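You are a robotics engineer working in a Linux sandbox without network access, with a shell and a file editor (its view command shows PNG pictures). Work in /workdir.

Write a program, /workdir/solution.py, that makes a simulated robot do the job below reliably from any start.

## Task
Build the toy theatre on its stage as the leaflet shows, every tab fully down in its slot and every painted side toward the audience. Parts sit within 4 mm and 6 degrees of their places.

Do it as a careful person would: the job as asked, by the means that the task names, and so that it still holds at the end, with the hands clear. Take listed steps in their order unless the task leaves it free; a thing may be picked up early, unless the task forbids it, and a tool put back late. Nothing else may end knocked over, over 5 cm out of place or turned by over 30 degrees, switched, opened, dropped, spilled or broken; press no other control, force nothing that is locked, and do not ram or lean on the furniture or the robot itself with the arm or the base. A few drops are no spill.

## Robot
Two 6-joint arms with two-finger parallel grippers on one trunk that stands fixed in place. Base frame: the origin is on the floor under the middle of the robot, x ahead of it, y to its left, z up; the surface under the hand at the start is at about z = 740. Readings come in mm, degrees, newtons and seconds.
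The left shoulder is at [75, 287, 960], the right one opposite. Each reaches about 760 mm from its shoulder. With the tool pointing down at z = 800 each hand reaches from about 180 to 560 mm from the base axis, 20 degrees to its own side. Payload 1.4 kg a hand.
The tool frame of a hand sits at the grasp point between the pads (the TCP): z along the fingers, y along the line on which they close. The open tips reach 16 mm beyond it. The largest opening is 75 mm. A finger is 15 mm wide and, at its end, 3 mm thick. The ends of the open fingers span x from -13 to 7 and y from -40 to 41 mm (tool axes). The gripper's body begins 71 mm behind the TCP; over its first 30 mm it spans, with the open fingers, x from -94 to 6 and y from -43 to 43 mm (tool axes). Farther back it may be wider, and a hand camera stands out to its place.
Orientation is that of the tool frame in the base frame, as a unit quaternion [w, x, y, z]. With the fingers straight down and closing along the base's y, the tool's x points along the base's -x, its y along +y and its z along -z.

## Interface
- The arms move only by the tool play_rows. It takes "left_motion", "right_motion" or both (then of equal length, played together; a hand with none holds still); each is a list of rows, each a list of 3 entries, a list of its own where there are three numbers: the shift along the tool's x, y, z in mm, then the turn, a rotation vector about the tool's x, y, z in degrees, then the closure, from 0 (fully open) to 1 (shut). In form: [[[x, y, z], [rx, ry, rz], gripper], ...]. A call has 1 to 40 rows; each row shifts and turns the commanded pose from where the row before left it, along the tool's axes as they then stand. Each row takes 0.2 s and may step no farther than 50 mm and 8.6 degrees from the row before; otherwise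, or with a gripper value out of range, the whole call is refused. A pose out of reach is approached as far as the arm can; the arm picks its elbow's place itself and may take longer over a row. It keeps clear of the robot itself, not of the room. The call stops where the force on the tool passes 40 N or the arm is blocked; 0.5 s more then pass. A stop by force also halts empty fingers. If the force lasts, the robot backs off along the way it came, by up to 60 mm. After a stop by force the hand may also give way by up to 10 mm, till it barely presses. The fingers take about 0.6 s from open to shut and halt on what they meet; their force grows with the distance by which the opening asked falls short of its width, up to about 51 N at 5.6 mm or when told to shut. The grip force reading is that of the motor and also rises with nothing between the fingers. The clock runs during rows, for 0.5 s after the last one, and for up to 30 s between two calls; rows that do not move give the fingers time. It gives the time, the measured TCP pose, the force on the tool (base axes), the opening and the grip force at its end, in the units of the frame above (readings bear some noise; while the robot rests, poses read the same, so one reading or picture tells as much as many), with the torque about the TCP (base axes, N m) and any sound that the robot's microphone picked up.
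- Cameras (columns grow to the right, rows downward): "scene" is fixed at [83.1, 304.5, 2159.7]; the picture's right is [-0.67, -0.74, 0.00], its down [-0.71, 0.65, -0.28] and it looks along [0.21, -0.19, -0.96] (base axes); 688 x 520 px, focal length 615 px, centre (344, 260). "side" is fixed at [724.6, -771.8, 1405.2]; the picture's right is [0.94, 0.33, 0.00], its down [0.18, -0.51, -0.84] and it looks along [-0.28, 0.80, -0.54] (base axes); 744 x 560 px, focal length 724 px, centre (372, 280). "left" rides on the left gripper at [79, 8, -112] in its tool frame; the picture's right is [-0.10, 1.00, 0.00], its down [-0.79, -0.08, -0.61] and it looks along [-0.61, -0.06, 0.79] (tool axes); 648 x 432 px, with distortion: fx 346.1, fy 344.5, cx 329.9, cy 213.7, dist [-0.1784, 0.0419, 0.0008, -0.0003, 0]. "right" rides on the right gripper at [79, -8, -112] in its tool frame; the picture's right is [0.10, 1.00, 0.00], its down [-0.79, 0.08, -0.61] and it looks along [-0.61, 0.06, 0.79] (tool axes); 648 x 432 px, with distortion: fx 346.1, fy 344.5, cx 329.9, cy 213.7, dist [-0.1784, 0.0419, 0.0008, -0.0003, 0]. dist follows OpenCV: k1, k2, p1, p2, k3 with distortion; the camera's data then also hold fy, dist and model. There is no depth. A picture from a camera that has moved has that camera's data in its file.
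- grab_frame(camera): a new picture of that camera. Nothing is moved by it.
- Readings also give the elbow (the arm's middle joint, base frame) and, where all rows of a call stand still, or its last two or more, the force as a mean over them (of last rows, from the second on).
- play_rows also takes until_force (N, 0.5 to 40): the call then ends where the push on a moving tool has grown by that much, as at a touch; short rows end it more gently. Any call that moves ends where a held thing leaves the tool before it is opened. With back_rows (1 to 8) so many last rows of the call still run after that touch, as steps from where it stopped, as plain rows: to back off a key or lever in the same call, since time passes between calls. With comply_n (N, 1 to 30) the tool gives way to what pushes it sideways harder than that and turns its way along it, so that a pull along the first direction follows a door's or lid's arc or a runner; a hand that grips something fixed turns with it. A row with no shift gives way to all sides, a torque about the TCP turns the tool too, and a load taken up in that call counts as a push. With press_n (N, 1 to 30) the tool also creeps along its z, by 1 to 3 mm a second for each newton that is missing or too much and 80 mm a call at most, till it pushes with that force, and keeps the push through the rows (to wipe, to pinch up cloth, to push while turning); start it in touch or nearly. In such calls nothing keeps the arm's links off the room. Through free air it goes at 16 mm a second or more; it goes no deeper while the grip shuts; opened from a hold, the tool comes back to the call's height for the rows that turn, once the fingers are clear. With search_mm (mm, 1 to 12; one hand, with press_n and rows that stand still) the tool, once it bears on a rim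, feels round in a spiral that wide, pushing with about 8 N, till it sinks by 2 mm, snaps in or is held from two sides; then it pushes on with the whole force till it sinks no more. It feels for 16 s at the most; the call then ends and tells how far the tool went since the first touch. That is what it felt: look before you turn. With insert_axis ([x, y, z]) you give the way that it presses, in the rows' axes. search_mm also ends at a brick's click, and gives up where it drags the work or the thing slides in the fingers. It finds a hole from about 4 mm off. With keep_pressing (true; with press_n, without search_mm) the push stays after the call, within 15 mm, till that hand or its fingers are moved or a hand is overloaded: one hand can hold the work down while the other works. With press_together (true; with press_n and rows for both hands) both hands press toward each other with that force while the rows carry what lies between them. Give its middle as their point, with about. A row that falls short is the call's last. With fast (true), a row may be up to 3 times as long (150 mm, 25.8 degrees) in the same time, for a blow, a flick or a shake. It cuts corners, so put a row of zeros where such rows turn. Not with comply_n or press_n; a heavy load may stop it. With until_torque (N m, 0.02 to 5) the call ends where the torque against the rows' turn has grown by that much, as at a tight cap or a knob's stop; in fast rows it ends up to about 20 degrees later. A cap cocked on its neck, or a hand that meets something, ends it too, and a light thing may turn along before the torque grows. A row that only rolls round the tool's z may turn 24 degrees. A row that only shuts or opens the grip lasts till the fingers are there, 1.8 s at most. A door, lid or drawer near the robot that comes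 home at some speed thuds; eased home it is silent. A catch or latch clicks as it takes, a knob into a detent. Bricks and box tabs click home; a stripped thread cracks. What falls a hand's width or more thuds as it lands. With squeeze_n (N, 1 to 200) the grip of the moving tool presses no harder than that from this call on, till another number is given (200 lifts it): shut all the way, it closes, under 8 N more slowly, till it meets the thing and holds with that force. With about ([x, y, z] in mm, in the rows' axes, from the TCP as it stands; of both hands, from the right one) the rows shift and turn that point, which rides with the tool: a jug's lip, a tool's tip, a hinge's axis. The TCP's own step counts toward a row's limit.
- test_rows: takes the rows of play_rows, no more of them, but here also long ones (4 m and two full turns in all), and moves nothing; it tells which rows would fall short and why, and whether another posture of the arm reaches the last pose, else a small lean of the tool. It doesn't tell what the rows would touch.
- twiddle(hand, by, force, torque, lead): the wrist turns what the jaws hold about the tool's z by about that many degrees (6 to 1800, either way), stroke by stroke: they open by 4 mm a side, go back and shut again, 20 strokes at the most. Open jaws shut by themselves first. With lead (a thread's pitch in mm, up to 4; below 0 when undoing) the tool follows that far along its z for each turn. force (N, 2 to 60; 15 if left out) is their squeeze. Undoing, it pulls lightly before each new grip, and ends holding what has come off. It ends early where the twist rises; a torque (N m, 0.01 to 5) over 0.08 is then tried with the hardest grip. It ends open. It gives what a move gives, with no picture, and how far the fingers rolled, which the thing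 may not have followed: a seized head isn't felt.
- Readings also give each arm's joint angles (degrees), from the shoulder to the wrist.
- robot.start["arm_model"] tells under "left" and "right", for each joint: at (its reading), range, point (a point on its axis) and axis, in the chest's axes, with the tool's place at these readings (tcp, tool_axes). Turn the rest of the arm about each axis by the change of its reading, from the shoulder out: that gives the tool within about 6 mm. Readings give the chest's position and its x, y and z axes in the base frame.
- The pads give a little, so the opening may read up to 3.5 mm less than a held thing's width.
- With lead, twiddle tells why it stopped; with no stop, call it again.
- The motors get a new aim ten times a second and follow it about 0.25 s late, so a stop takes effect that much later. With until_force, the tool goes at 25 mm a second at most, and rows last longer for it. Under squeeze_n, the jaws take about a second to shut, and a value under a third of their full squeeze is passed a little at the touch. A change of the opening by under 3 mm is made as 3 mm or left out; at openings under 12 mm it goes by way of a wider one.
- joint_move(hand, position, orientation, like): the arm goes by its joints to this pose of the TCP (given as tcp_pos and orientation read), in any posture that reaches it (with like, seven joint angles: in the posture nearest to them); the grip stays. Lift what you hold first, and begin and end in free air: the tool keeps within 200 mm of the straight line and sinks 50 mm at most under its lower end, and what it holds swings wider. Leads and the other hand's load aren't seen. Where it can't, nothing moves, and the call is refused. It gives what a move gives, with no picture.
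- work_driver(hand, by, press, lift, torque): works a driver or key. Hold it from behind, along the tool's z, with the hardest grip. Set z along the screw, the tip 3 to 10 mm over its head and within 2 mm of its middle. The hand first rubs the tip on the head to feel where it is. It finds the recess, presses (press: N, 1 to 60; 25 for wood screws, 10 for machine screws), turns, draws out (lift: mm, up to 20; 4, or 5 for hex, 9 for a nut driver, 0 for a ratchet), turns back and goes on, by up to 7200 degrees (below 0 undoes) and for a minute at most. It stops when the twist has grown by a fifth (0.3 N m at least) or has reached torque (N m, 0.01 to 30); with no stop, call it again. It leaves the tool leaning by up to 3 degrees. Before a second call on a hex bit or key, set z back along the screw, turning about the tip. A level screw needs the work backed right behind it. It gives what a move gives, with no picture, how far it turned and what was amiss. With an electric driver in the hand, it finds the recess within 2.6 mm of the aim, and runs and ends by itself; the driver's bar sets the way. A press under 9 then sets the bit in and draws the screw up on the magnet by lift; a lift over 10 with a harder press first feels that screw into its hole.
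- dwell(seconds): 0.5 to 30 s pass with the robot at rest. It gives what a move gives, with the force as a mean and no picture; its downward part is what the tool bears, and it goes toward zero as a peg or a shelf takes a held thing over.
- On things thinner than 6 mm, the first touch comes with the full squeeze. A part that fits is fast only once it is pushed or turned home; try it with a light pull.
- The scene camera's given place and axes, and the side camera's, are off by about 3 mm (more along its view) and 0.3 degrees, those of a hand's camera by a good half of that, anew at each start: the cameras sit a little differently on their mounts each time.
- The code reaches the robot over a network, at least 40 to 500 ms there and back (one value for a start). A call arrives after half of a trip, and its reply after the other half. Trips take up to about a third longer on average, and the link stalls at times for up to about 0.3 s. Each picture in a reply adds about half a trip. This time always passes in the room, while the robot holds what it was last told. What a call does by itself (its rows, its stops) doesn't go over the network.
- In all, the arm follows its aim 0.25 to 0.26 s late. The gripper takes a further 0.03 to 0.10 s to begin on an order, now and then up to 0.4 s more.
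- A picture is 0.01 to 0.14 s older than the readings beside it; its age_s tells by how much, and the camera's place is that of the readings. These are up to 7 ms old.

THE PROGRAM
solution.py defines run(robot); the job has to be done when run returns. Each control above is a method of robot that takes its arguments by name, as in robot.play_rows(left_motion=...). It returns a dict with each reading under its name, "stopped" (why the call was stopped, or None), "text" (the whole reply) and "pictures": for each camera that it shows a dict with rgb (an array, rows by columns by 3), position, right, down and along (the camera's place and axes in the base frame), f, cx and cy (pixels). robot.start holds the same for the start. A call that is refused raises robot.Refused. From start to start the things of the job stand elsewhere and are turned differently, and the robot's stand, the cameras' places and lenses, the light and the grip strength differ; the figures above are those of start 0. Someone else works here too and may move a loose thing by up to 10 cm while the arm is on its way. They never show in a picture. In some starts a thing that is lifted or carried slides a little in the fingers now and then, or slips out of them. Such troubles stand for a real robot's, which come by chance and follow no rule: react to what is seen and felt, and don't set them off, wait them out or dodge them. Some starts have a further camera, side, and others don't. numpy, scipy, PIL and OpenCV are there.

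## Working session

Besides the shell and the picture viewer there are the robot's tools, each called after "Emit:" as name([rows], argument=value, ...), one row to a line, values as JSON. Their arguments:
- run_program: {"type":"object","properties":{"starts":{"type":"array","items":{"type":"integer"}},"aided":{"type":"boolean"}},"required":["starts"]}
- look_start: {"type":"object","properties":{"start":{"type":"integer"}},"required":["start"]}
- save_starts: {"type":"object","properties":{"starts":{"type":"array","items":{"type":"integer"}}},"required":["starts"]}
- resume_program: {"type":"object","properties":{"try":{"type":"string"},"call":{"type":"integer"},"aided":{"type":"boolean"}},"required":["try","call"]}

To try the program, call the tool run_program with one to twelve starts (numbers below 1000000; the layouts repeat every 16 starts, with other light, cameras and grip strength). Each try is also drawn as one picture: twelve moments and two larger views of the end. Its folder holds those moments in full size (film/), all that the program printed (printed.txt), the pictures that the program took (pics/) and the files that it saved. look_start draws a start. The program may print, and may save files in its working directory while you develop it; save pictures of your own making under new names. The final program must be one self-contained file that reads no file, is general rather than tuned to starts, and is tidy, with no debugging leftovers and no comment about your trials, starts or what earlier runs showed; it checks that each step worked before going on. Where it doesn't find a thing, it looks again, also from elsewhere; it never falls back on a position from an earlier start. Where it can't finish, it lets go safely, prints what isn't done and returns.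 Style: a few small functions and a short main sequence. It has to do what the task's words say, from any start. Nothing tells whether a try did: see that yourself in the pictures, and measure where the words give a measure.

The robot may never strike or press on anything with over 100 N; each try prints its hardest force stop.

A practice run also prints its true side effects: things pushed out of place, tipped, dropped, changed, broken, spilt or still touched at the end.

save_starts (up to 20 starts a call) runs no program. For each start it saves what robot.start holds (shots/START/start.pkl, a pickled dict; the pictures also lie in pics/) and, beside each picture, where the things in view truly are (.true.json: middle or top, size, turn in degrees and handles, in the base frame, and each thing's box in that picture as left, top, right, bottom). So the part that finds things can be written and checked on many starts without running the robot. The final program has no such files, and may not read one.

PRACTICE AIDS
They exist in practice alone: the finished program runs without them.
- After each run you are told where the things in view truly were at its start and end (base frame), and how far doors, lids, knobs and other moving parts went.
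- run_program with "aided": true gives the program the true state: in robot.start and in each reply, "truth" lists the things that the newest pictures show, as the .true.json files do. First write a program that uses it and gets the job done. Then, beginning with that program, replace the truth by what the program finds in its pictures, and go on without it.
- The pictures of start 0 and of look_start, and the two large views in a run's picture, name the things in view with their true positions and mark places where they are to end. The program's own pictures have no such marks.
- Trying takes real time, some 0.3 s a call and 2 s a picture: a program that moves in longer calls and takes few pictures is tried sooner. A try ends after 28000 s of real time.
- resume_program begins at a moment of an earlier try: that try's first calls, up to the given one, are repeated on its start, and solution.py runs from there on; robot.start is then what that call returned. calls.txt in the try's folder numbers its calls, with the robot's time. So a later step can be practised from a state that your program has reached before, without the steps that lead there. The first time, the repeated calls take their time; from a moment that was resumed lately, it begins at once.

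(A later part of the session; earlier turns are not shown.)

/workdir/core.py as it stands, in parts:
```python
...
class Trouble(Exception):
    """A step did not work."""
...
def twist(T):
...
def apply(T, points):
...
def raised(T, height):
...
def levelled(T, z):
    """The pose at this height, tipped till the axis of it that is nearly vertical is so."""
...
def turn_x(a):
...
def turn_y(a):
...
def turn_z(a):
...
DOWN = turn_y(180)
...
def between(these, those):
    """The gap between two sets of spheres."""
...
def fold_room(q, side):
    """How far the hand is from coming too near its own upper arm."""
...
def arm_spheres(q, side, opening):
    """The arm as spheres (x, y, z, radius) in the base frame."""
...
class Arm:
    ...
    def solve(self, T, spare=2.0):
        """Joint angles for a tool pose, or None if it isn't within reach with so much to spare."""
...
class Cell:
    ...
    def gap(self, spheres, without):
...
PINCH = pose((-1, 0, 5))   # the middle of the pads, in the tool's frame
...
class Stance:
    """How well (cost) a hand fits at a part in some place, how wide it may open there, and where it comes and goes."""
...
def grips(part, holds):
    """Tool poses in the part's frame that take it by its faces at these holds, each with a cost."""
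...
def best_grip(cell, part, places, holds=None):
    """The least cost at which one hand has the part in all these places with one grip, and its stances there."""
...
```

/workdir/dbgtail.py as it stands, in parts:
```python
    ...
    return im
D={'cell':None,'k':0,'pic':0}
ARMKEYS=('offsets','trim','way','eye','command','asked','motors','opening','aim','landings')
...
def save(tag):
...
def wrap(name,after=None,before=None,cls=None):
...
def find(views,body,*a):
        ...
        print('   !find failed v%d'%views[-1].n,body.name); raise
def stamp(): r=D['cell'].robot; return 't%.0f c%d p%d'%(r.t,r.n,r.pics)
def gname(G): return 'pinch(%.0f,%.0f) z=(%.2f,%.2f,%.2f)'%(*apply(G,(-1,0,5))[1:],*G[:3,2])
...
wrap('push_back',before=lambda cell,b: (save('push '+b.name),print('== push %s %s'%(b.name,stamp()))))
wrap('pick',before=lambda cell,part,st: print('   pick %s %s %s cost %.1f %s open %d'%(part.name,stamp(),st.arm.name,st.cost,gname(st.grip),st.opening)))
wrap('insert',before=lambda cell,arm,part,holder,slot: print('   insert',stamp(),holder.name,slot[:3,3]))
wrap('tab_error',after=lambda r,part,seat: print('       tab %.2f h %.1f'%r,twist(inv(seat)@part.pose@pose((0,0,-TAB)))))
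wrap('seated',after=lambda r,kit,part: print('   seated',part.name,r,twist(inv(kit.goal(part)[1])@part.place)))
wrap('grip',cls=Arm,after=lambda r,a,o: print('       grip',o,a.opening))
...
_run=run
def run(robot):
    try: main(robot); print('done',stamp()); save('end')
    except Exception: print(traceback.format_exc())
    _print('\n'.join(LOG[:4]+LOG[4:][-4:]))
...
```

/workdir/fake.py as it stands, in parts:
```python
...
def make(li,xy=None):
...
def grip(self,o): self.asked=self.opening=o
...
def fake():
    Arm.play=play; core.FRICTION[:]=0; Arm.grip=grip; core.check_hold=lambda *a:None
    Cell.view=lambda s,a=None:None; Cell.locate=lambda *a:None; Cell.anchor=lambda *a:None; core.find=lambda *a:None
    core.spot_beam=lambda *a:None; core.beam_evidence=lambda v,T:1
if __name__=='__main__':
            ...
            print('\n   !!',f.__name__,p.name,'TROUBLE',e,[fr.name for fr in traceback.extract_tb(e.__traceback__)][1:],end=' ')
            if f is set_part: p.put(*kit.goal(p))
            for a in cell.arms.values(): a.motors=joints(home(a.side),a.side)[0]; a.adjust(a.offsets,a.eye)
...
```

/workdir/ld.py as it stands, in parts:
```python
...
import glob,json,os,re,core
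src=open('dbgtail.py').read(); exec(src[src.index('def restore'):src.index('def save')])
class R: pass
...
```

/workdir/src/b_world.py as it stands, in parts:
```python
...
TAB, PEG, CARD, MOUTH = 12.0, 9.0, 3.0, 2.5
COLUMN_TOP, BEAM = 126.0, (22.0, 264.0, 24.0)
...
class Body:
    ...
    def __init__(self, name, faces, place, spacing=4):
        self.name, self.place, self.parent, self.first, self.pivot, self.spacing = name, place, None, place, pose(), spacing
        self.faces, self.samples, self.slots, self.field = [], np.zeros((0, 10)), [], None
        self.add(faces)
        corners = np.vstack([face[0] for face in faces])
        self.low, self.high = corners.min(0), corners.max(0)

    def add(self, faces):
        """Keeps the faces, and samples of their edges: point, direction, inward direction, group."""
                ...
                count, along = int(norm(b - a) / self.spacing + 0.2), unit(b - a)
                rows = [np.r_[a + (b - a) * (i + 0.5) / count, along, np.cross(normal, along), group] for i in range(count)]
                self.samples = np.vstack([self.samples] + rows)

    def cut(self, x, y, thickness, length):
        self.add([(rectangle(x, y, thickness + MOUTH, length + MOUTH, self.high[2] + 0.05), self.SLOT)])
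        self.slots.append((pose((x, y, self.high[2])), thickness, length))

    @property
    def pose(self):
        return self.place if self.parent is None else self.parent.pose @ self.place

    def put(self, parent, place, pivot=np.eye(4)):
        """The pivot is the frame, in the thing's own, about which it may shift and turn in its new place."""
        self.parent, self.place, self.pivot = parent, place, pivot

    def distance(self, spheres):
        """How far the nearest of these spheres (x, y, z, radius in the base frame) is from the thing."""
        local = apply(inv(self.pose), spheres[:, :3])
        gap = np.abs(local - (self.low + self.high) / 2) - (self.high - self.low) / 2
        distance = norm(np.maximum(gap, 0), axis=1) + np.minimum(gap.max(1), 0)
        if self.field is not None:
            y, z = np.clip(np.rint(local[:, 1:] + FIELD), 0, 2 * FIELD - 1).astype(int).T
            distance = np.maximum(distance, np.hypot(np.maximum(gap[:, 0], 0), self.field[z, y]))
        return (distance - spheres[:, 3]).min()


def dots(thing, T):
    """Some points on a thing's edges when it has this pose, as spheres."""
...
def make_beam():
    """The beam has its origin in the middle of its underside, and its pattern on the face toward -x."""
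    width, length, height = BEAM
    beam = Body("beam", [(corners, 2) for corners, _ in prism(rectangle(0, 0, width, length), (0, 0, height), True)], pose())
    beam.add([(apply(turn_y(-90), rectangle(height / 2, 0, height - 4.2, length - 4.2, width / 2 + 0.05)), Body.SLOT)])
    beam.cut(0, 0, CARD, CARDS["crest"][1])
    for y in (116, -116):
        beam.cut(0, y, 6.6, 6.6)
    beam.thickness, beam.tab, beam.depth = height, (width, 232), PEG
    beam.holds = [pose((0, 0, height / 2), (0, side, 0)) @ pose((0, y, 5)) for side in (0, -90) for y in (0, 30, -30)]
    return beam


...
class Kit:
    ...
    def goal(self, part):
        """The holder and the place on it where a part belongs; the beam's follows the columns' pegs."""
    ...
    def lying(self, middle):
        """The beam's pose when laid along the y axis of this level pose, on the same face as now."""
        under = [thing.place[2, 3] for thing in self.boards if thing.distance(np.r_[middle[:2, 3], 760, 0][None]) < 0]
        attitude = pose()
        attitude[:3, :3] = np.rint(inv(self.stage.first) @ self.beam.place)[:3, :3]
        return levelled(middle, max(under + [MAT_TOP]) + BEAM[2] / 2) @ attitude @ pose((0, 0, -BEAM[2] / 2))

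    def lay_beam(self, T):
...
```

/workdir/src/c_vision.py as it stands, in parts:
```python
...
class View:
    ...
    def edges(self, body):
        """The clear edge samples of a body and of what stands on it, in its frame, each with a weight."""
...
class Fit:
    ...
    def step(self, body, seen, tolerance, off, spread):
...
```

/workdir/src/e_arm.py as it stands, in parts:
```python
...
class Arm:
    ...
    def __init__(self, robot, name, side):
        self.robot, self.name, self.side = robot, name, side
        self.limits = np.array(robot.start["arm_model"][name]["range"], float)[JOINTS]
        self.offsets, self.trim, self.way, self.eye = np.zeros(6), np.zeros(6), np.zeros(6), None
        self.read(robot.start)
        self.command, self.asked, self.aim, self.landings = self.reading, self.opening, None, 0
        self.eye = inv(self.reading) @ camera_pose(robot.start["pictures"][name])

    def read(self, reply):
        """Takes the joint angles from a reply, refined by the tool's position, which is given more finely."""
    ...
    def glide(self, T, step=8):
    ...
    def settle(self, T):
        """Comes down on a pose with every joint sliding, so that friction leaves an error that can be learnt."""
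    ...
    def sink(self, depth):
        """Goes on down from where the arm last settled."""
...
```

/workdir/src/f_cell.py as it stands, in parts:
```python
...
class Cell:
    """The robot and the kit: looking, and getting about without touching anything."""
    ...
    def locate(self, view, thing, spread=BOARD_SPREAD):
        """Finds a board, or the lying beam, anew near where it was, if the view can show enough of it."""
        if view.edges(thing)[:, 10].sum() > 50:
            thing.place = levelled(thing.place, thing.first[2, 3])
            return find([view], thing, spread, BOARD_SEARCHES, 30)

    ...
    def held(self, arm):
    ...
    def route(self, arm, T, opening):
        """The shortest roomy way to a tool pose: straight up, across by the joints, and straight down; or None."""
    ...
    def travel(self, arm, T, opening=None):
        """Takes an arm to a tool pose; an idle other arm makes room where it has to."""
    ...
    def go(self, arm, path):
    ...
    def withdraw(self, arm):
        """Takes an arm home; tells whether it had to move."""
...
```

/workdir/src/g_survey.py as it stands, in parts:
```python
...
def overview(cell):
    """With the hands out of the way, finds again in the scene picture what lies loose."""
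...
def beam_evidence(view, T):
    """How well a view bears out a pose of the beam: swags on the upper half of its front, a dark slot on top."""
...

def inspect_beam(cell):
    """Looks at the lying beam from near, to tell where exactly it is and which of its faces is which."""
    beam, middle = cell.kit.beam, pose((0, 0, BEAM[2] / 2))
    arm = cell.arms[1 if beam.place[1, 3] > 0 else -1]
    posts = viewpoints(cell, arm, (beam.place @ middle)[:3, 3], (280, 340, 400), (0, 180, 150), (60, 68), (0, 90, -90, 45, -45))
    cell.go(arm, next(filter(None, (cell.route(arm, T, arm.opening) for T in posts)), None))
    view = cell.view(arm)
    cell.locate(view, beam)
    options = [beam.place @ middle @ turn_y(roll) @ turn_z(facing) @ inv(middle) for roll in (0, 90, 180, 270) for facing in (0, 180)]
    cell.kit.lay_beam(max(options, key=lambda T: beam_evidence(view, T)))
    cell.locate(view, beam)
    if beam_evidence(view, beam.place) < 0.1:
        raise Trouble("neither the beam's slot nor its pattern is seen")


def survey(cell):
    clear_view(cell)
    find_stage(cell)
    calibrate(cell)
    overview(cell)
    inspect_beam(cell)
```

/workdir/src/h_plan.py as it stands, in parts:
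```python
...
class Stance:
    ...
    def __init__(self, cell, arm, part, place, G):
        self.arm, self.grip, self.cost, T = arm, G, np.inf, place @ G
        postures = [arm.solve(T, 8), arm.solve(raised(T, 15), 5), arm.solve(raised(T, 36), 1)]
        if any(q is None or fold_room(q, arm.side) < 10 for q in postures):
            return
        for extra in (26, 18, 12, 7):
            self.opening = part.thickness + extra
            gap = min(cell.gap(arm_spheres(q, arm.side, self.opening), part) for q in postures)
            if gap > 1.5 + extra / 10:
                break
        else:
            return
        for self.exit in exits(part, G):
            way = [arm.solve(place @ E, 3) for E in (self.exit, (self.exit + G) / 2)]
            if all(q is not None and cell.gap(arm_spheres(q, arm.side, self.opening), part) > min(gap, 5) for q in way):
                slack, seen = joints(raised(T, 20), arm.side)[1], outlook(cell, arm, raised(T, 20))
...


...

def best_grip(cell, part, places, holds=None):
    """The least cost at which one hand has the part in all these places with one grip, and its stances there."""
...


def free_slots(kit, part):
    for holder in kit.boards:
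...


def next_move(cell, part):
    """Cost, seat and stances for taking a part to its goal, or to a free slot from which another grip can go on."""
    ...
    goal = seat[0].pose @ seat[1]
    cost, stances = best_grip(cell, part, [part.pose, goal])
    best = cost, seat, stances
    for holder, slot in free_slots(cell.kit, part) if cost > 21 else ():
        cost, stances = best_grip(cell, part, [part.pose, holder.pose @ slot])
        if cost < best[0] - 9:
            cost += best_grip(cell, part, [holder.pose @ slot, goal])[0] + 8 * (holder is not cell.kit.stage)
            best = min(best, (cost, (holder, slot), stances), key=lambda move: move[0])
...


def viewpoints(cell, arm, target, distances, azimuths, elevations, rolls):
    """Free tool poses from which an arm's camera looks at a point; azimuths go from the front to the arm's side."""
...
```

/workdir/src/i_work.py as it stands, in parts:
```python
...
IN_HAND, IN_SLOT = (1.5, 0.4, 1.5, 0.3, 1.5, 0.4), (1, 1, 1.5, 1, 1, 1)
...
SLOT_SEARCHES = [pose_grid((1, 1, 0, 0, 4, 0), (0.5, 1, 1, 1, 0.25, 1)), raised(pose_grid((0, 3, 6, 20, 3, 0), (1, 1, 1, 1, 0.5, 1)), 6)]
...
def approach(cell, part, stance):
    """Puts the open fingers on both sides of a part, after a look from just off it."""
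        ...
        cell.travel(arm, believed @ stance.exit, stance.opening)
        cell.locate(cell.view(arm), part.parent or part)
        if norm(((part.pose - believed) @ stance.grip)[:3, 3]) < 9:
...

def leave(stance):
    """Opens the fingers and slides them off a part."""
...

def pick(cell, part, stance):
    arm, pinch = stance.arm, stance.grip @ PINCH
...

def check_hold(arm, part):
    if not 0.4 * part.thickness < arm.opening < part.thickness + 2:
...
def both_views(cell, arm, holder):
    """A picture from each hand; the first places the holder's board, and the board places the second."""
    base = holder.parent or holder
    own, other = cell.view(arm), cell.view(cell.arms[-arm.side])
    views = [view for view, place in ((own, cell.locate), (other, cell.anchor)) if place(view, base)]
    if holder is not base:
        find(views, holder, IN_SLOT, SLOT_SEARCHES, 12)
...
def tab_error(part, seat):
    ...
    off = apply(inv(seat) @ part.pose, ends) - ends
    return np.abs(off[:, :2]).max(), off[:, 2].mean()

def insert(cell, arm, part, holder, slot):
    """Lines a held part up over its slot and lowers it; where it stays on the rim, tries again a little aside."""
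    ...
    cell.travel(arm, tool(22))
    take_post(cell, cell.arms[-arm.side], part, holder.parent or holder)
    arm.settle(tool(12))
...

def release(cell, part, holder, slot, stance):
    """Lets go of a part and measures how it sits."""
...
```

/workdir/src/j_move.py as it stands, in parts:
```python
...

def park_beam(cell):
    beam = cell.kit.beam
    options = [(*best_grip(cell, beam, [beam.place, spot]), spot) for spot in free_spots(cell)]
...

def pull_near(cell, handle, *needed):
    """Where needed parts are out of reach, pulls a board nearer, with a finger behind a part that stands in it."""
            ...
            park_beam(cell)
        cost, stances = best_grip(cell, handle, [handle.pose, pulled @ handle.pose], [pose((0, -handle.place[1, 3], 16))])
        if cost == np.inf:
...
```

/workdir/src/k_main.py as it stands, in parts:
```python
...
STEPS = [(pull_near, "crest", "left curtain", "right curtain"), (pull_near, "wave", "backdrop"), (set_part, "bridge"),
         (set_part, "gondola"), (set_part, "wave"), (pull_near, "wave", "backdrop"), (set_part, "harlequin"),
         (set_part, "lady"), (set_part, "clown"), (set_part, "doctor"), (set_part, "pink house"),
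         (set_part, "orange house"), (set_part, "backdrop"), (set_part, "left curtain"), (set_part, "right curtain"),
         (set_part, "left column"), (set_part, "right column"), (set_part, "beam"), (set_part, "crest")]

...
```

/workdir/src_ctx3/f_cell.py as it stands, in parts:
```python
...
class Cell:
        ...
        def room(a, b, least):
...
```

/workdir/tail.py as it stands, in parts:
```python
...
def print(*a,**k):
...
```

```bash
cd /workdir; grep -v "loc v" runs/020_start13/log.txt | awk '/tab /{l=$0; n++; next} {if(n) print "  ("n" tabs)" l; n=0; print}' | cut -c1-110 | sed 's/  */ /g'
```

```text
== left curtain t0 c350 p0
 pick left curtain t0 c350 p0 right cost 7.4 pinch(2,90) z=(0.00,0.50,-0.87) open 29
 grip 0 2.2
 insert t1042 c357 p1 stage [-54. 96.6 0. ]
 fit v3 left cur n117 0.75 d[0.19, 0.17, 0.19] mv[-0.4 2.6 -0.4 -0.7 0.2 -0.1]
 (1 tabs) tab 0.24 h 18.9 [-0.1 0.2 6.9 0. -0. 0.2]
 fit v5 left cur n122 0.77 d[0.19, 0.16, 0.21] mv[-0.4 -0.1 -0.1 0.1 0.2 -0.1]
 (3 tabs) tab 0.62 h -0.4 [ -0.6 0.6 -12.4 -0.1 -0. 0.2]
 grip 29.0 29.2
 fit v7 left cur n67 0.92 d[0.7, 0.18, 0.5] mv[ 0.2 0.4 -0.2 -0.6 0.1 -0. ]
 seated left curtain True [ 0.2 0.4 -0.2 -0.6 0.1 -0. ]
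== right curtain t1104 c375 p7
 pick right curtain t1104 c375 p7 right cost 6.7 pinch(-2,90) z=(0.00,0.17,-0.98) open 29
 grip 0 2.2
 insert t1126 c382 p8 stage [-54. -96.6 0. ]
 fit v10 right cu n141 0.92 d[0.21, 0.13, 0.21] mv[-0.2 2.5 -0.9 0.4 -0. -0. ]
 (1 tabs) tab 0.51 h 15.9 [-0.1 0.5 3.9 0.1 -0. 0.1]
 fit v12 right cu n135 0.89 d[0.2, 0.14, 0.24] mv[-0.2 0.1 -0.3 0. 0. -0.1]
 (3 tabs) tab 0.49 h -0.7 [ 0.2 0.5 -12.7 0.2 -0.1 -0.1]
 grip 29.0 29.2
 fit v14 right cu n203 0.89 d[0.11, 0.14, 0.23] mv[ 0.1 0.1 -0.2 0.6 -0.1 0. ]
 seated right curtain True [ 0.1 0.1 -0.2 0.6 -0.1 0. ]
== left column t1156 c396 p14
 pick left column t1156 c396 p14 right cost 6.9 pinch(0,105) z=(0.77,-0.00,-0.64) open 39
 grip 0 18.7
 insert t1180 c403 p15 stage [-82. 116. 0.]
 fit v17 left col n163 0.74 d[0.24, 0.1, 0.24] mv[ 6. 2.9 -0.7 1.2 -2.7 -0.3]
 (3 tabs) tab 0.51 h 17.3 [ 0.5 -0.1 5.3 -0.1 -0.1 -0.1]
 fit v19 left col n154 0.71 d[0.32, 0.1, 0.28] mv[ 0.4 2.9 -0.2 1.2 -0.2 -0.3]
 (2 tabs) tab 0.77 h 16.8 [ 0.1 0.8 4.8 0.1 -0. 0.1]
 fit v21 left col n167 0.73 d[0.29, 0.09, 0.26] mv[ 0.4 3.1 -0. 1.2 0.1 -0.3]
 (3 tabs) tab 2.63 h -0.0 [ 2.6 0.3 -12. 0. -0.8 -0. ]
 grip 47 46.8
 fit v23 left col n111 0.83 d[0.53, 0.64, 0.67] mv[ 0.2 -0.1 -0.3 0.2 0. 0.2]
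 seated left column True [ 0.2 -0.1 -0.3 0.2 0. 0.2]
== right column t1253 c426 p23
 pick right column t1253 c426 p23 right cost 5.5 pinch(0,105) z=(0.30,0.17,-0.94) open 47
 grip 0 18.4
 insert t1278 c433 p24 stage [ -82. -116. 0.]
 fit v26 right co n180 0.79 d[0.26, 0.13, 0.22] mv[-0.4 2.5 0.7 0.7 0.6 -0.2]
 (3 tabs) tab 0.40 h 16.1 [-0.1 -0.4 4.1 0. -0. 0.1]
 fit v28 right co n193 0.83 d[0.3, 0.13, 0.24] mv[-1.3 1.8 0.2 0.6 0.6 -0.2]
 (3 tabs) tab 0.22 h 0.0 [ 0.2 0. -12. -0.1 -0. -0.1]
 grip 47 47.5
 fit v30 right co n245 0.76 d[0.14, 0.1, 0.16] mv[-0.3 0.2 0.1 0.1 0. -0.1]
 seated right column True [-0.3 0.2 0.1 0.1 0. -0.1]
== beam t1322 c451 p30
 spot [-144. 0. -21.2 0. 0. -0. ]
 pick beam t1348 c456 p31 left cost 5.5 pinch(0,17) z=(0.00,-0.34,-0.94) open 50
 fit v32 beam n221 0.86 d[0.06, 0.65, 0.55] mv[-10.1 0.6 3.4 0. 1.1 -0.4]
 fit v33 beam n278 1.00 d[0.05, 0.48, 0.38] mv[ 0.2 -0. 3.3 -0. 0.3 0.1]
 grip 0 21.2
 insert t1374 c465 p33 stage [-82. -0.1 126. ]
 fit v35 beam n303 0.83 d[0.11, 0.04, 0.07] mv[-0.2 -1.7 -2.6 -0.6 -0.4 -0.1]
 (4 tabs) tab 0.52 h 13.5 [ 0.1 -0.5 1.5 -0.1 0.1 0.1]
 fit v37 beam n326 0.87 d[0.12, 0.04, 0.08] mv[ 0. -0.7 -0. 0. -0.5 -0.2]
 (3 tabs) tab 0.55 h -0.1 [ 0.5 -0.4 -12.1 -0.1 -0.2 0. ]
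 grip 50.0 50.4
 fit v39 beam n535 0.93 d[0.05, 0.12, 0.06] mv[ 0.2 -0.1 -0.2 -0.1 -1. -0. ]
 seated beam True [ 0.2 -0.1 -0.2 -0.1 -1. -0. ]
== crest t1413 c483 p39
 pick crest t1413 c483 p39 right cost 4.9 pinch(0,27) z=(0.00,0.34,-0.94) open 29
 grip 0 2.2
 insert t1435 c490 p40 beam [ 0. 0. 24.]
 fit v42 beam n352 0.82 d[0.12, 0.17, 0.1] mv[ 0.3 -0.3 0. -0.2 -1.2 -0.2]
 fit v42 crest n66 0.76 d[0.14, 0.14, 0.3] mv[-0.1 0.3 0.8 0.5 -0. -0.2]
 (5 tabs) tab 1.10 h 17.4 [ 1.1 -0.2 5.4 -0.1 -0. 0. ]
 fit v44 beam n339 0.84 d[0.06, 0.16, 0.12] mv[ 0.4 -0.2 0. 0.2 -0.9 0.2]
 fit v44 crest n68 0.80 d[0.18, 0.16, 0.31] mv[-0.3 0.4 -1. -1. 0.1 -0.1]
 (2 tabs) tab 0.68 h 15.1 [ 0.7 -0. 3.1 -0. -0.1 0.1]
 fit v46 beam n352 0.83 d[0.1, 0.16, 0.11] mv[ 0.2 -0.1 0.2 0. -0.5 -0. ]
 fit v46 crest n76 0.79 d[0.15, 0.17, 0.31] mv[-0.3 -0.8 0.3 -0.5 0.1 -0.1]
 (3 tabs) tab 0.42 h 0.6 [ 0. 0.4 -11.4 -0.2 0. 0.2]
 grip 29.0 29.2
 fit v48 beam n395 0.88 d[0.12, 0.16, 0.11] mv[ 0.2 0.3 0.2 0. -0.6 0.1]
 fit v48 crest n160 0.85 d[0.08, 0.31, 0.22] mv[ 0.8 -0.4 -0. -0.4 3. -0.3]
 seated crest True [ 0.8 -0.4 -0. -0.4 3. -0.3]
done t1500 c515 p48
```

View /workdir/runs/020_start13/film.png

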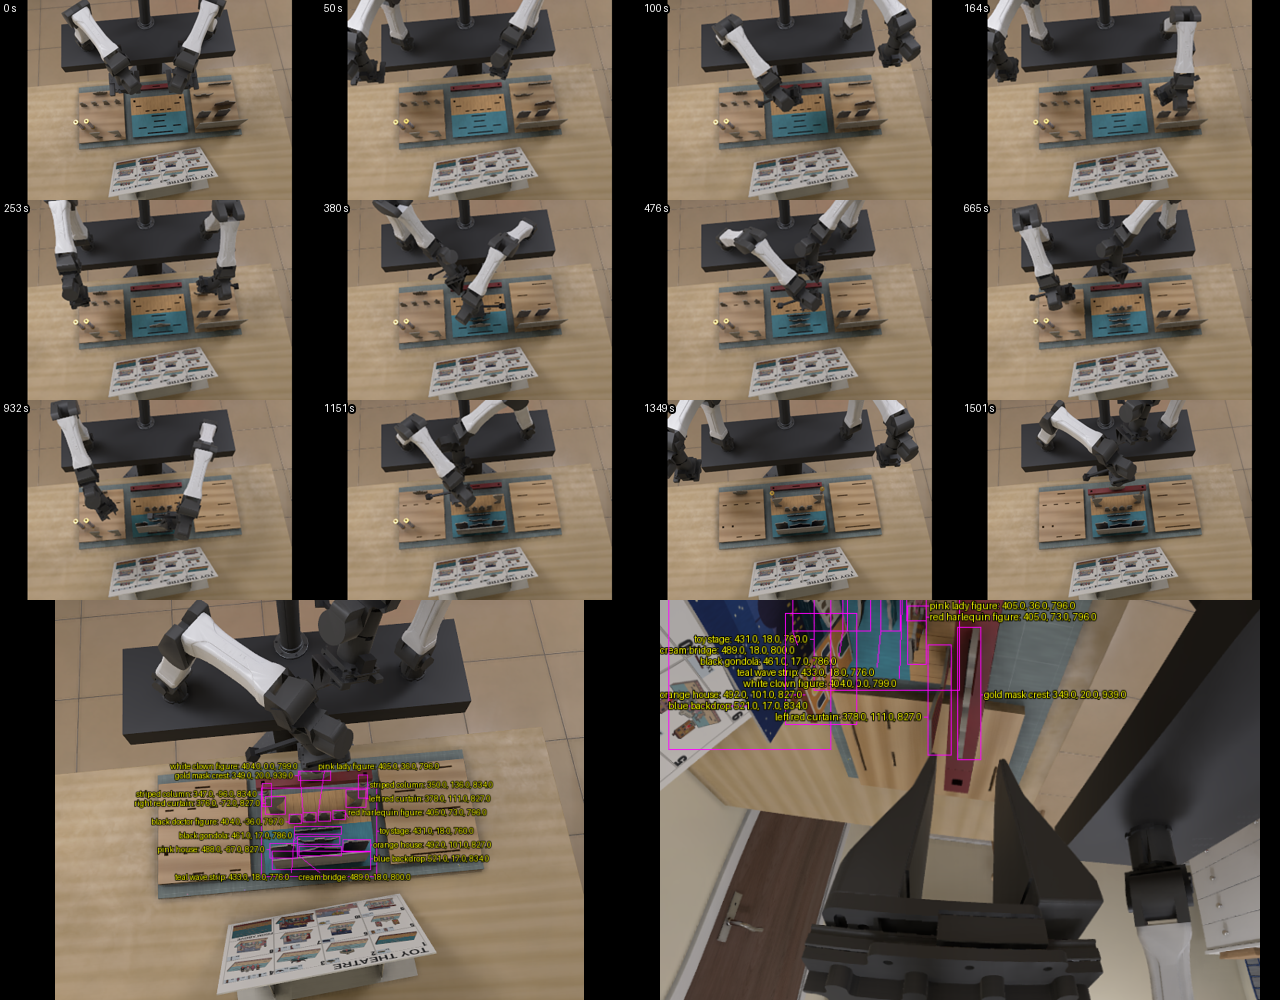

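```bash
cd /workdir
cat > t42.py <<'E'
from fake import *
fake()
for li,xy in ((5,None),(7,None),(7,(435,154))):
    cell=make(li,xy); kit=cell.kit
    for p in kit.parts.values():
        if p.name not in('beam','crest'): p.put(*p.goal)
    h,s=kit.goal(kit.beam); goal=h.pose@s; print(li,xy)
    for y in (0,40,80,-40,-80):
      hold=pose((0,0,12),(0,-90,0))@pose((0,y,5))
      for arm in cell.arms.values():
        for facing in (90,-90):
            out=[]
            for tilt in range(-80,81,10):
                G=hold@turn_x(tilt)@turn_z(facing)@DOWN@inv(PINCH); T=goal@G
                q=arm.solve(T,8)
                if q is None: continue
                out.append('%d:g%.0f/f%.0f'%(tilt,cell.gap(arm_spheres(q,arm.side,40),kit.beam),fold_room(q,arm.side)))
            if out: print('  ',y,arm.name,facing,' '.join(out))
print(cell.arms[1].limits)
E
python3 t42.py
```

```text
5 None
   0 left 90 -80:g-22/f200 10:g-26/f207
   0 left -90 -20:g-26/f196 -10:g-26/f183 0:g-26/f172 10:g-25/f159
   40 left -90 -10:g-26/f174 0:g-26/f167 10:g-26/f159
   80 left -90 0:g-26/f155 10:g-26/f151
   80 right 90 -10:g-26/f148
   -40 left 90 -80:g-27/f208 -70:g-25/f198 -10:g-26/f203 0:g-26/f212
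   -40 left -90 -40:g-26/f198 -30:g-26/f208 -20:g-26/f202 -10:g-26/f186 0:g-26/f169
   -80 left 90 -80:g-27/f211 -70:g-13/f207 -60:g12/f201 -50:g12/f198 -40:g8/f198 -30:g-9/f201 -20:g-21/f208 -10:g-26/f213 0:g-26/f219
   -80 left -90 -80:g12/f199 -70:g-10/f197 -60:g-6/f199 -50:g-19/f204 -40:g-26/f209 -30:g-26/f213 -20:g-26/f202 -10:g-26/f183 0:g-26/f164
7 None
   0 right 90 -10:g0/f152 0:g-9/f171 10:g-14/f190 20:g-15/f209 30:g-12/f213 40:g-5/f209 50:g6/f205 60:g7/f202 70:g-1/f201 80:g-5/f204
   0 right -90 -10:g-15/f221 0:g-13/f218 10:g-7/f212 20:g4/f208 30:g-0/f203 40:g-13/f201 50:g-14/f202 60:g-18/f206 70:g-27/f210 80:g-22/f214
   40 right 90 -10:g2/f147 0:g-8/f166 10:g-13/f187 20:g-13/f207 30:g-10/f219 40:g-3/f214 50:g-8/f211 60:g-19/f209 70:g-11/f209 80:g6/f210
   40 right -90 -10:g-13/f225 0:g-11/f224 10:g-4/f218 20:g6/f214 30:g21/f211 40:g11/f209 50:g0/f209 60:g-13/f210 70:g-25/f213 80:g-27/f218
   80 right 90 0:g-6/f162 10:g-11/f184 20:g-12/f206 30:g-8/f224 40:g-1/f219 50:g11/f216 60:g3/f214 70:g-10/f213 80:g12/f214
   80 right -90 -10:g-12/f230 0:g-9/f230 10:g-2/f224 20:g9/f219 30:g13/f216 40:g12/f214 50:g12/f213 60:g12/f215 70:g-13/f217 80:g-27/f221
   -40 right 90 -10:g-1/f158 0:g-11/f175 10:g-16/f193 20:g-17/f211 30:g-14/f207 40:g-8/f199
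   -40 right -90 -10:g-17/f217 0:g-15/f212 10:g-9/f203 60:g-14/f197 70:g-17/f205 80:g-18/f211
   -80 left -90 20:g-2/f141
   -80 right 90 -10:g-3/f164 0:g-13/f179 10:g-18/f192 20:g-19/f205
   -80 right -90 -10:g-19/f211 70:g-9/f197 80:g-8/f200
7 (435, 154)
   0 right 90 0:g-26/f164 10:g-26/f182 20:g-26/f200 30:g-26/f212 40:g-26/f207 50:g-25/f198
   0 right -90 0:g-26/f217 10:g-26/f211 20:g-26/f203 60:g-18/f195 70:g-27/f202 80:g-22/f209
   40 right 90 0:g-26/f159 10:g-26/f178 20:g-26/f198 30:g-26/f217 40:g-26/f212 50:g-24/f209 60:g-19/f206 70:g-11/f204 80:g6/f205
   40 right -90 0:g-26/f223 10:g-26/f217 20:g-25/f212 30:g-15/f208 40:g1/f205 50:g0/f204 60:g-13/f206 70:g-25/f209 80:g-27/f213
   80 right 90 0:g-26/f155 10:g-26/f175 20:g-26/f196 30:g-26/f218 40:g-26/f218 50:g-23/f214 60:g-10/f211 70:g-10/f210 80:g12/f211
   80 right -90 0:g-26/f229 10:g-26/f223 20:g-24/f218 30:g-13/f214 40:g4/f211 50:g12/f210 60:g12/f211 70:g-13/f213 80:g-27/f217
   -40 right 90 0:g-26/f169 10:g-26/f184 20:g-26/f197 30:g-26/f202
   -40 right -90 0:g-26/f209 80:g-18/f202
   -80 right 90 0:g-26/f168 10:g-26/f178 20:g-26/f188
   -80 right -90 -10:g-26/f200
[[-148.  173.]
 [ -88.  118.]
 [   2.  175.]
 [ -88.   88.]
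 [   2.  178.]
 [-118.  118.]]
```

```bash
cd /workdir; cat > t42.py <<'E'
from fake import *
fake()
for li,xy in ((5,None),(7,None),(7,(435,154)),(7,(460,154))):
    cell=make(li,xy); kit=cell.kit; beam=kit.beam
    for p in kit.parts.values():
        if p.name not in('beam','crest'): p.put(*p.goal)
    if li==7: kit.racks[1].place[0,3]=398; kit.racks[-1].place[0,3]=420
    beam.holds=[pose((0,0,12),(0,-90,0))@pose((0,y,5)) for y in (0,30,-30,60,-60,80,-80,95,-95)]
    h,s=kit.goal(kit.beam); goal=h.pose@s; print(li,xy)
    good=[(G,c,arm,st) for (G,c) in grips(beam,beam.holds) for arm in cell.arms.values() for st in [Stance(cell,arm,beam,goal,G)] if st.cost<np.inf]
    for G,c,arm,st in good: print('   ',arm.name,'y%.0f'%apply(G,(-1,0,5))[1],G[:3,2],'cam',G[:3,0],'%.1f %.1f'%(c,st.cost),st.opening)
    here=beam.place
    for nm,mid in (('here',here@pose((0,0,12))),('front',kit.stage.place@pose((-150,0,0))),('L',kit.racks[1].place@pose((0,12,0))),('R',kit.racks[-1].place@pose((0,-12,0))),('Lf',kit.racks[1].place@pose((-60,12,0))),('Rb',kit.racks[-1].place@pose((60,-12,0)))):
        for yaw in (0,180):
            spot=kit.lying(pose(mid[:3,3])@turn_z(yaw))
            cs=[c+st.cost+Stance(cell,arm,beam,spot,G).cost for G,c,arm,st in good]
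            print('  ',nm,yaw,'to goal %.1f'%min(cs+[99]),' from here %.1f'%best_grip(cell,beam,[here,spot])[0])
E
python3 t42.py
```

```text
5 None
   here 0 to goal 99.0  from here 12.7
   here 180 to goal 99.0  from here inf
   front 0 to goal 99.0  from here 13.2
   front 180 to goal 99.0  from here inf
   L 0 to goal 99.0  from here 12.2
   L 180 to goal 99.0  from here 14.2
   R 0 to goal 99.0  from here 12.7
   R 180 to goal 99.0  from here 14.8
   Lf 0 to goal 99.0  from here 12.1
   Lf 180 to goal 99.0  from here 14.1
   Rb 0 to goal 99.0  from here 13.1
   Rb 180 to goal 99.0  from here 15.4
7 None
   here 0 to goal 99.0  from here 14.4
   here 180 to goal 99.0  from here inf
   front 0 to goal 99.0  from here 13.8
   front 180 to goal 99.0  from here 12.5
   L 0 to goal 99.0  from here 12.3
   L 180 to goal 99.0  from here 11.5
   R 0 to goal 99.0  from here 16.1
   R 180 to goal 99.0  from here inf
   Lf 0 to goal 99.0  from here 12.3
   Lf 180 to goal 99.0  from here 12.1
   Rb 0 to goal 99.0  from here 16.4
   Rb 180 to goal 99.0  from here inf
7 (435, 154)
   here 0 to goal 99.0  from here 16.4
   here 180 to goal 99.0  from here 16.7
   front 0 to goal 99.0  from here 14.9
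   front 180 to goal 99.0  from here 13.9
   L 0 to goal 99.0  from here 13.3
   L 180 to goal 99.0  from here 12.6
   R 0 to goal 99.0  from here 17.0
   R 180 to goal 99.0  from here 17.2
   Lf 0 to goal 99.0  from here 13.5
   Lf 180 to goal 99.0  from here 12.7
   Rb 0 to goal 99.0  from here 17.3
   Rb 180 to goal 99.0  from here inf
7 (460, 154)
   here 0 to goal 99.0  from here 14.8
   here 180 to goal 99.0  from here 15.6
   front 0 to goal 99.0  from here 14.1
   front 180 to goal 99.0  from here 12.6
   L 0 to goal 99.0  from here 12.7
   L 180 to goal 99.0  from here 11.6
   R 0 to goal 99.0  from here 15.9
   R 180 to goal 99.0  from here 17.1
   Lf 0 to goal 99.0  from here 12.7
   Lf 180 to goal 99.0  from here 12.3
   Rb 0 to goal 99.0  from here 16.3
   Rb 180 to goal 99.0  from here inf
```

```bash
cd /workdir; rm -rf src_ctx5a; cp -r src src_ctx5a; python3 - <<'E'
def sub(f,a,b):
    s=open(f).read(); assert a in s,(f,a); open(f,'w').write(s.replace(a,b))
f='src/b_world.py'
sub(f,'''    def put(self, parent''','''    @property
    def base(self):
        """The board under the thing, or else the thing itself."""
        return self.parent.base if isinstance(self.parent, Body) else self

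    def put(self, parent''')
sub(f,'''    beam.holds = [pose((0, 0, height / 2), (0, side, 0)) @ pose((0, y, 5)) for side in (0, -90) for y in (0, 30, -30)]
''','''    beam.middle = pose((0, 0, height / 2))
    beam.holds = [beam.middle @ turn_y(side) @ pose((0, y, 5)) for side in (0, 90, 180, 270) for y in (0, 30, -30)]
''')
sub(f,'''@ attitude @ pose((0, 0, -BEAM[2] / 2))''','''@ attitude @ inv(self.beam.middle)''')
f='src/f_cell.py'
sub(f,'''        """Finds a board, or the lying beam, anew near where it was, if the view can show enough of it."""
        if view.edges(thing)[:, 10].sum() > 50:
            thing.place = levelled(thing.place, thing.first[2, 3])
''','''        """Finds a board, or the beam, anew near where it was, if the view can show enough of it."""
        if view.edges(thing)[:, 10].sum() > 50:
            thing.place = thing.place if thing.parent else levelled(thing.place, thing.first[2, 3])
''')
f='src/g_survey.py'
s=open(f).read(); i=s.index('def inspect_beam'); j=s.index('def survey(')
s=s[:i]+'''def inspect_beam(cell):
    """Looks at the lying beam from near, to tell where exactly it is and which of its faces is which."""
    beam, middle = cell.kit.beam, cell.kit.beam.middle
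    arm = cell.arms[1 if beam.place[1, 3] > 0 else -1]
    for azimuths in ((0, 30), (180, 150, 120)):
        posts = viewpoints(cell, arm, (beam.place @ middle)[:3, 3], (280, 340, 400), azimuths, (60, 68), (0, 90, -90, 45, -45))
        path = next(filter(None, (cell.route(arm, T, arm.opening) for T in posts)), None)
        if path:
            cell.go(arm, path)
            view = cell.view(arm)
            cell.locate(view, beam)
            turns = [middle @ turn_y(roll) @ turn_z(facing) @ inv(middle) for roll in (0, 90, 180, 270) for facing in (0, 180)]
            cell.kit.lay_beam(max((beam.place @ turn for turn in turns), key=lambda T: beam_evidence(view, T)))
            if cell.locate(view, beam) and beam_evidence(view, beam.place) > 0.1:
                return
    raise Trouble("neither the beam's slot nor its pattern is seen")


'''+s[j:]
open(f,'w').write(s)
f='src/h_plan.py'
sub(f,'''        self.arm, self.grip, self.cost, T = arm, G, np.inf, place @ G
''','''        def room(q):
            spheres = arm_spheres(q, arm.side, self.opening)
            return min(cell.gap(spheres, part), between(spheres, part.parent.spheres()) - 8 if offered else np.inf)

        self.arm, self.grip, self.cost, T = arm, G, np.inf, place @ G
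        offered = isinstance(part.parent, Arm) and np.allclose(place, part.pose)
''')
sub(f,"gap = min(cell.gap(arm_spheres(q, arm.side, self.opening), part) for q in postures)","gap = min(map(room, postures))")
sub(f,"q is not None and cell.gap(arm_spheres(q, arm.side, self.opening), part) > min(gap, 5)","q is not None and room(q) > min(gap, 5)")
s=open(f).read(); i=s.index('def best_grip'); j=s.index('def free_slots')
s=s[:i]+'''def lean(part):
    """How a hand leans, in the part's frame, to get past the robot's shelf; the closing fingers then tip the part."""
    angle = 0 if part.parent else np.clip(0.65 * (232 - (part.pose @ part.middle)[0, 3]), 0, 25)
    pinch = pose((0, 0, 5)) @ pose(apply(part.pose, (part.low + part.high) / 2))
    return inv(part.pose) @ raised(pinch, angle / 3.3) @ turn_y(angle) @ inv(pinch) @ part.pose


def best_grip(cell, part, start, end, holds=None, arms=None):
    """The least cost at which one hand takes a part from one pose to another, and its stances at both."""
    least, best, tip = np.inf, None, lean(part) if np.allclose(start, part.pose) else pose()
    arms = arms or [arm for arm in cell.arms.values() if arm is not part.parent]
    for (G, cost), arm in itertools.product(grips(part, holds or part.holds), arms):
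        if cost < least - 9 and all(arm.solve(T @ G, 8) is not None for T in (start @ tip, end)):
            stances = Stance(cell, arm, part, start, tip @ G), Stance(cell, arm, part, end, G)
            cost += sum(stance.cost for stance in stances) - arm.side * (end @ G)[1, 0]
            if cost < least:
                least, best = cost, stances
    return least, best


'''+s[j:]
s=s.replace("best_grip(cell, part, [part.pose, goal])","best_grip(cell, part, part.pose, goal)").replace("best_grip(cell, part, [part.pose, holder.pose @ slot])","best_grip(cell, part, part.pose, holder.pose @ slot)").replace("best_grip(cell, part, [holder.pose @ slot, goal])","best_grip(cell, part, holder.pose @ slot, goal)")
open(f,'w').write(s)
f='src/e_arm.py'
sub(f,"self.command, self.asked, self.aim, self.landings = self.reading, self.opening, None, 0","self.command, self.asked, self.aim, self.landings, self.stance = self.reading, self.opening, None, 0, None")
f='src/i_work.py'
sub(f,"cell.locate(cell.view(arm), part.parent or part)","cell.locate(cell.view(arm), part.base)")
s=open(f).read(); i=s.index('def pick'); j=s.index('def check_hold')
s=s[:i]+'''def pick(cell, part, stances):
    """Takes a part up, or over from the other hand."""
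    arm, pinch, giver = stances[0].arm, stances[1].grip @ PINCH, part.parent
    approach(cell, part, stances[0])
    arm.grip(0)
    check_hold(arm, part)
    x, _, z, _, turn, _ = twist(inv(arm.pose @ PINCH) @ part.pose @ pinch)
    part.put(arm, PINCH @ pose((x, 0, z), (0, turn, 0)) @ inv(pinch), pinch)
    arm.stance = stances[1]
    if isinstance(giver, Arm):
        leave(giver.stance)
        cell.withdraw(giver)
    else:
        arm.glide(raised(arm.pose, TAB + 12), 4)
    check_hold(arm, part)


'''+s[j:]
s=s.replace('''    base = holder.parent or holder
''','').replace("if place(view, base)]","if place(view, holder.base)]").replace("if holder is not base:","if holder.parent:").replace("part, holder.parent or holder)","part, holder.base)")
s=s.replace("return np.abs(off[:, :2]).max(), off[:, 2].mean()","return np.abs(off[:, :2]).max(), off[:, 2].max()")
i=s.index('def release'); 
s=s[:i]+'''def release(cell, arm, part, holder, slot):
    """Lets go of a part and measures how it sits."""
    part.put(holder, slot)
    leave(arm.stance)
    find(both_views(cell, arm, holder), part, IN_SLOT, SLOT_SEARCHES, 12)


def straighten(cell, arm, part, holder, slot):
    """Where a tall card leans in its slot, stands it upright between fingers that stop short of gripping it."""
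    for _ in range(2):
        if seated(cell.kit, part) and abs((inv(slot) @ part.place @ part.middle)[0, 3]) > 2.8:
            part.place = slot
            approach(cell, part, arm.stance)
            arm.grip(part.thickness + 2.5)
            release(cell, arm, part, holder, slot)


def seated(kit, part):
    holder, slot = kit.goal(part)
    off = np.abs(twist(inv(slot) @ part.place))
    return part.parent is holder and off[:3].max() < 3 and off[3:].max() < 4.5


def set_part(cell, part):
    for _ in range(5):
        if seated(cell.kit, part):
            return
        if not isinstance(part.parent, Arm) or part.seat is None:
            cost, part.seat, stances = next_move(cell, part)
            if cost == np.inf:
                raise Trouble("no grip reaches both its place and its goal")
            pick(cell, part, stances)
        arm = part.parent
        insert(cell, arm, part, *part.seat)
        release(cell, arm, part, *part.seat)
        straighten(cell, arm, part, *part.seat)
    raise Trouble("it does not sit fully down")


'''
open(f,'w').write(s)
f='src/b_world.py'
sub(f,"    beam.middle = pose((0, 0, height / 2))\n","")
sub(f,"        self.low, self.high = corners.min(0), corners.max(0)\n","        self.low, self.high = corners.min(0), corners.max(0)\n        self.middle, self.seat = pose((self.low + self.high) / 2), None\n")
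sub(f,"gap = np.abs(local - (self.low + self.high) / 2)","gap = np.abs(local - self.middle[:3, 3])")
f='src/h_plan.py'
sub(f,'''    angle = 0 if part.parent else np.clip(0.65 * (232 - (part.pose @ part.middle)[0, 3]), 0, 25)
    pinch = pose((0, 0, 5)) @ pose(apply(part.pose, (part.low + part.high) / 2))
''','''    pinch = pose((part.pose @ part.middle)[:3, 3] + (0, 0, 5))
    angle = 0 if part.parent else np.clip(0.65 * (232 - pinch[0, 3]), 0, 25)
''')
f='src/g_survey.py'
f='src/j_move.py'
s=open(f).read(); i=s.index('NEAR ='); j=s.index('def pull_near')
s='''# ---------------------------------------------------------------- the beam

def lay_down(cell, arm, part, spot):
    cell.travel(arm, raised(spot, 25) @ inv(part.place))
    arm.settle(raised(spot, 6) @ inv(part.place))
    arm.sink(12)
    check_hold(arm, part)
    cell.kit.lay_beam(spot)
    leave(arm.stance)


def park_beam(cell, beam):
    """Lays the beam across the middle of a rack, rather not with its pattern turned away."""
    least, best = np.inf, None
    for (side, rack), turn in itertools.product(cell.kit.racks.items(), (0, 180)):
        spot = cell.kit.lying(rack.place @ pose((0, 12 * side, 0), (0, 0, turn)))
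        if cell.gap(dots(beam, raised(spot, 20)), beam) > 10:
            cost, stances = best_grip(cell, beam, beam.pose, spot)
            if cost - 10 * spot[0, 0] < least:
                least, best = cost - 10 * spot[0, 0], (stances, spot)
    if best is None:
        raise Trouble("the beam cannot be laid on a rack")
    pick(cell, beam, best[0])
    lay_down(cell, beam.parent, beam, best[1])


def offer_beam(cell, beam):
    """Takes up the beam that isn't upright, off its middle, and holds it out with its top toward the other hand."""
    holder, slot = cell.kit.goal(beam)
    holds = [hold @ pose((0, y, 0)) for hold in beam.holds[::3] for y in (70, -70)]
    least, best = np.inf, None
    for (side, giver), tilt, turn, x in itertools.product(cell.arms.items(), (45, 80), (90, -90), (340, 400)):
        meeting = pose((x, 0, 1030)) @ turn_x(-side * tilt) @ turn_z(turn) @ pose(turn=twist(beam.pose)[3:]) @ inv(beam.middle)
        if meeting[2, 2] > -0.3 and side * meeting[1, 2] < -0.5:
            cost, stances = best_grip(cell, beam, beam.pose, meeting, holds, [giver])
            cost += best_grip(cell, beam, meeting, holder.pose @ slot, arms=[cell.arms[-side]])[0]
            if cost < least:
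                least, best = cost, (stances, meeting)
    if best is None:
        raise Trouble("the beam cannot be passed from hand to hand")
    pick(cell, beam, best[0])
    cell.travel(beam.parent, best[1] @ inv(beam.place))


def set_beam(cell, beam):
    if beam.parent is None:
        overview(cell)
        inspect_beam(cell)
        beam.seat = None
        if beam.place[2, 2] < 0.5:
            offer_beam(cell, beam)
        elif next_move(cell, beam)[0] == np.inf:
            park_beam(cell, beam)
    set_part(cell, beam)


# ---------------------------------------------------------------- bringing far boards within reach

NEAR = {"stage": 432, "left rack": 398, "right rack": 420}   # x of a board's middle at which all its slots are in reach


'''+s[j:]
s=s.replace("park_beam(cell)\n","park_beam(cell, beam)\n").replace("best_grip(cell, handle, [handle.pose, pulled @ handle.pose], ","best_grip(cell, handle, handle.pose, pulled @ handle.pose, ")
open(f,'w').write(s)
f='src/k_main.py'
s=open(f).read().replace('(set_part, "beam")','(set_beam, "beam")')
s=s[:s.index('def run(')]+'''def attempt(cell, step, *things):
    """Does a step; after trouble, takes the free hands away, finds the kit again and tries anew."""
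    for _ in range(2):
        try:
            return step(cell, *things)
        except Trouble as trouble:
            print(f"Trying again: {trouble}.")
            overview(cell)
    step(cell, *things)


def run(robot):
    cell = Cell(robot)
    survey(cell)
    for step, *names in STEPS:
        attempt(cell, step, *[cell.kit.parts[name] for name in names])
    for thing in cell.kit.boards:
        attempt(cell, push_back, thing)
    overview(cell)
'''
open(f,'w').write(s)
f='src/g_survey.py'
sub(f,'''    for arm in cell.arms.values():
        cell.withdraw(arm)
    view = cell.view()''','''    for arm in cell.arms.values():
        if not cell.held(arm):
            cell.withdraw(arm)
    view = cell.view()''')
f='dbgtail.py'
sub(f,"wrap('pick',before=lambda cell,part,st: print('   pick %s %s %s cost %.1f %s open %d'%(part.name,stamp(),st.arm.name,st.cost,gname(st.grip),st.opening)))",
"wrap('pick',before=lambda cell,part,st: print('   pick %s %s %s cost %.1f %s open %d'%(part.name,stamp(),st[0].arm.name,st[0].cost,gname(st[0].grip),st[0].opening)))\nwrap('set_beam',before=lambda cell,part: save('setbeam'))")
sub(f,"return 't%.0f c%d p%d'%(r.t,r.n,r.pics)","return 't%.0f c%d p%d r%.0f'%(r.t,r.n,r.pics,time.time()-T0)")
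sub(f,"D={'cell'","T0=time.time(); D={'cell'")
sub(f,"wrap('seated',after=lambda r,kit,part: print('   seated',part.name,r,twist(inv(kit.goal(part)[1])@part.place)))","wrap('release',after=lambda r,cell,arm,part,holder,slot: print('   released',part.name,seated(cell.kit,part),twist(inv(slot)@part.place)))")
f='fake.py'
sub(f,"    core.spot_beam=lambda *a:None; core.beam_evidence=lambda v,T:1","    core.spot_beam=lambda *a:None; core.beam_evidence=lambda v,T:1; Cell.locate=lambda *a:True")
sub(f,"if f is set_part: p.put","if f in(set_part,set_beam): p.put")
E
./build.sh; cat > t42.py <<'E'
from fake import *
import traceback,sys
fake()
_pick=core.pick
def pick_(cell,part,st): print('      pick',st[0].arm.name,gname(st[0].grip),'at',(part.pose@part.middle)[:3,3],'cost %.1f %.1f'%(st[0].cost,st[1].cost),st[0].opening,st[1].opening); _pick(cell,part,st)
core.pick=pick_
for li,xy,roll,yaw in eval(sys.argv[1]):
    cell=make(li,xy); kit=cell.kit; beam=kit.beam
    for p in kit.parts.values():
        if p.name not in('beam','crest'): p.put(*p.goal)
    mid=beam.place@beam.middle; beam.place=turn_z(yaw)@turn_y(roll); kit.lay_beam(kit.lying(pose(mid[:3,3])))
    t=time.time(); print(li,xy,roll,yaw,'top',beam.place[:3,2],'pattern',-beam.place[:3,0])
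    try: core.set_beam(cell,beam); print('   ok %.1fs'%(time.time()-t),[a.rows for a in cell.arms.values()])
    except Trouble as e: print('   !!',e,[fr.name for fr in traceback.extract_tb(e.__traceback__)][1:])
E
python3 t42.py "[(5,None,90,180),(7,(435,154),90,180),(4,None,0,0),(13,None,0,180),(13,None,90,0),(13,None,-90,0),(13,None,-90,180),(13,None,180,0),(13,None,180,180),(15,None,90,180)]"
```

```text
5 None 90 180 top [-1.  0.  0.] pattern [-0. -0.  1.]
      pick left pinch(-70,12) z=(1.00,0.00,0.05) cam(0.0,-1.0) at [228.  33. 761.] cost 6.8 4.4 50.0 50.0
      pick right pinch(30,17) z=(-0.00,0.17,-0.98) cam(-0.0,-1.0) at [ 340.    0. 1030.] cost 5.8 5.3 42.0 50.0
   ok 5.3s [250, 124]
7 (435, 154) 90 180 top [-1.  0.  0.] pattern [-0. -0.  1.]
      pick left pinch(-70,12) z=(0.99,0.00,0.14) cam(0.0,-1.0) at [220. 314. 761.] cost 6.2 4.5 50.0 50.0
      pick right pinch(0,17) z=(-0.00,0.64,-0.77) cam(-0.0,-0.8) at [ 340.    0. 1030.] cost 9.3 6.4 36.0 50.0
   ok 4.4s [230, 151]
4 None 0 0 top [0. 0. 1.] pattern [-1. -0. -0.]
      pick left pinch(0,22) z=(-0.23,-0.50,-0.83) cam(-0.1,0.9) at [208.  14. 761.] cost 9.1 4.9 36.0 50.0
   ok 4.5s [162, 56]
13 None 0 180 top [0. 0. 1.] pattern [ 1. -0. -0.]
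      pick left pinch(0,17) z=(0.00,0.17,-0.98) cam(-0.0,-1.0) at [279.  18. 761.] cost 6.6 5.2 50.0 50.0
   !! there is no free way ['set_beam', 'park_beam', 'lay_down', 'travel', 'go']
13 None 90 0 top [1. 0. 0.] pattern [-0. -0.  1.]
   !! the beam cannot be passed from hand to hand ['set_beam', 'offer_beam']
13 None -90 0 top [-1.  0.  0.] pattern [-0. -0. -1.]
   !! the beam cannot be passed from hand to hand ['set_beam', 'offer_beam']
13 None -90 180 top [1. 0. 0.] pattern [-0. -0. -1.]
   !! the beam cannot be passed from hand to hand ['set_beam', 'offer_beam']
13 None 180 0 top [ 0.  0. -1.] pattern [ 1. -0. -0.]
      pick left pinch(70,7) z=(-0.00,0.17,0.98) cam(0.0,1.0) at [279.  18. 761.] cost 6.6 5.1 50.0 50.0
      pick right pinch(-30,17) z=(-0.00,0.77,-0.64) cam(-0.0,-0.6) at [ 400.    0. 1030.] cost 13.1 5.4 50.0 50.0
   ok 7.5s [271, 215]
13 None 180 180 top [ 0.  0. -1.] pattern [-1. -0. -0.]
      pick left pinch(-70,7) z=(-0.00,0.17,0.98) cam(0.0,-1.0) at [279.  18. 761.] cost 5.9 4.8 50.0 50.0
      pick right pinch(30,17) z=(0.00,0.50,-0.87) cam(-0.0,-0.9) at [ 400.   -0. 1030.] cost 18.7 5.6 50.0 50.0
   ok 6.7s [288, 200]
15 None 90 180 top [-1.  0.  0.] pattern [-0. -0.  1.]
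      pick right pinch(70,12) z=(1.00,-0.00,0.08) cam(0.0,1.0) at [225.  71. 761.] cost 6.6 4.4 50.0 50.0
      pick left pinch(-30,17) z=(0.00,-0.17,-0.98) cam(-0.0,1.0) at [ 340.   -0. 1030.] cost 6.0 4.9 42.0 50.0
   ok 5.3s [212, 254]
```

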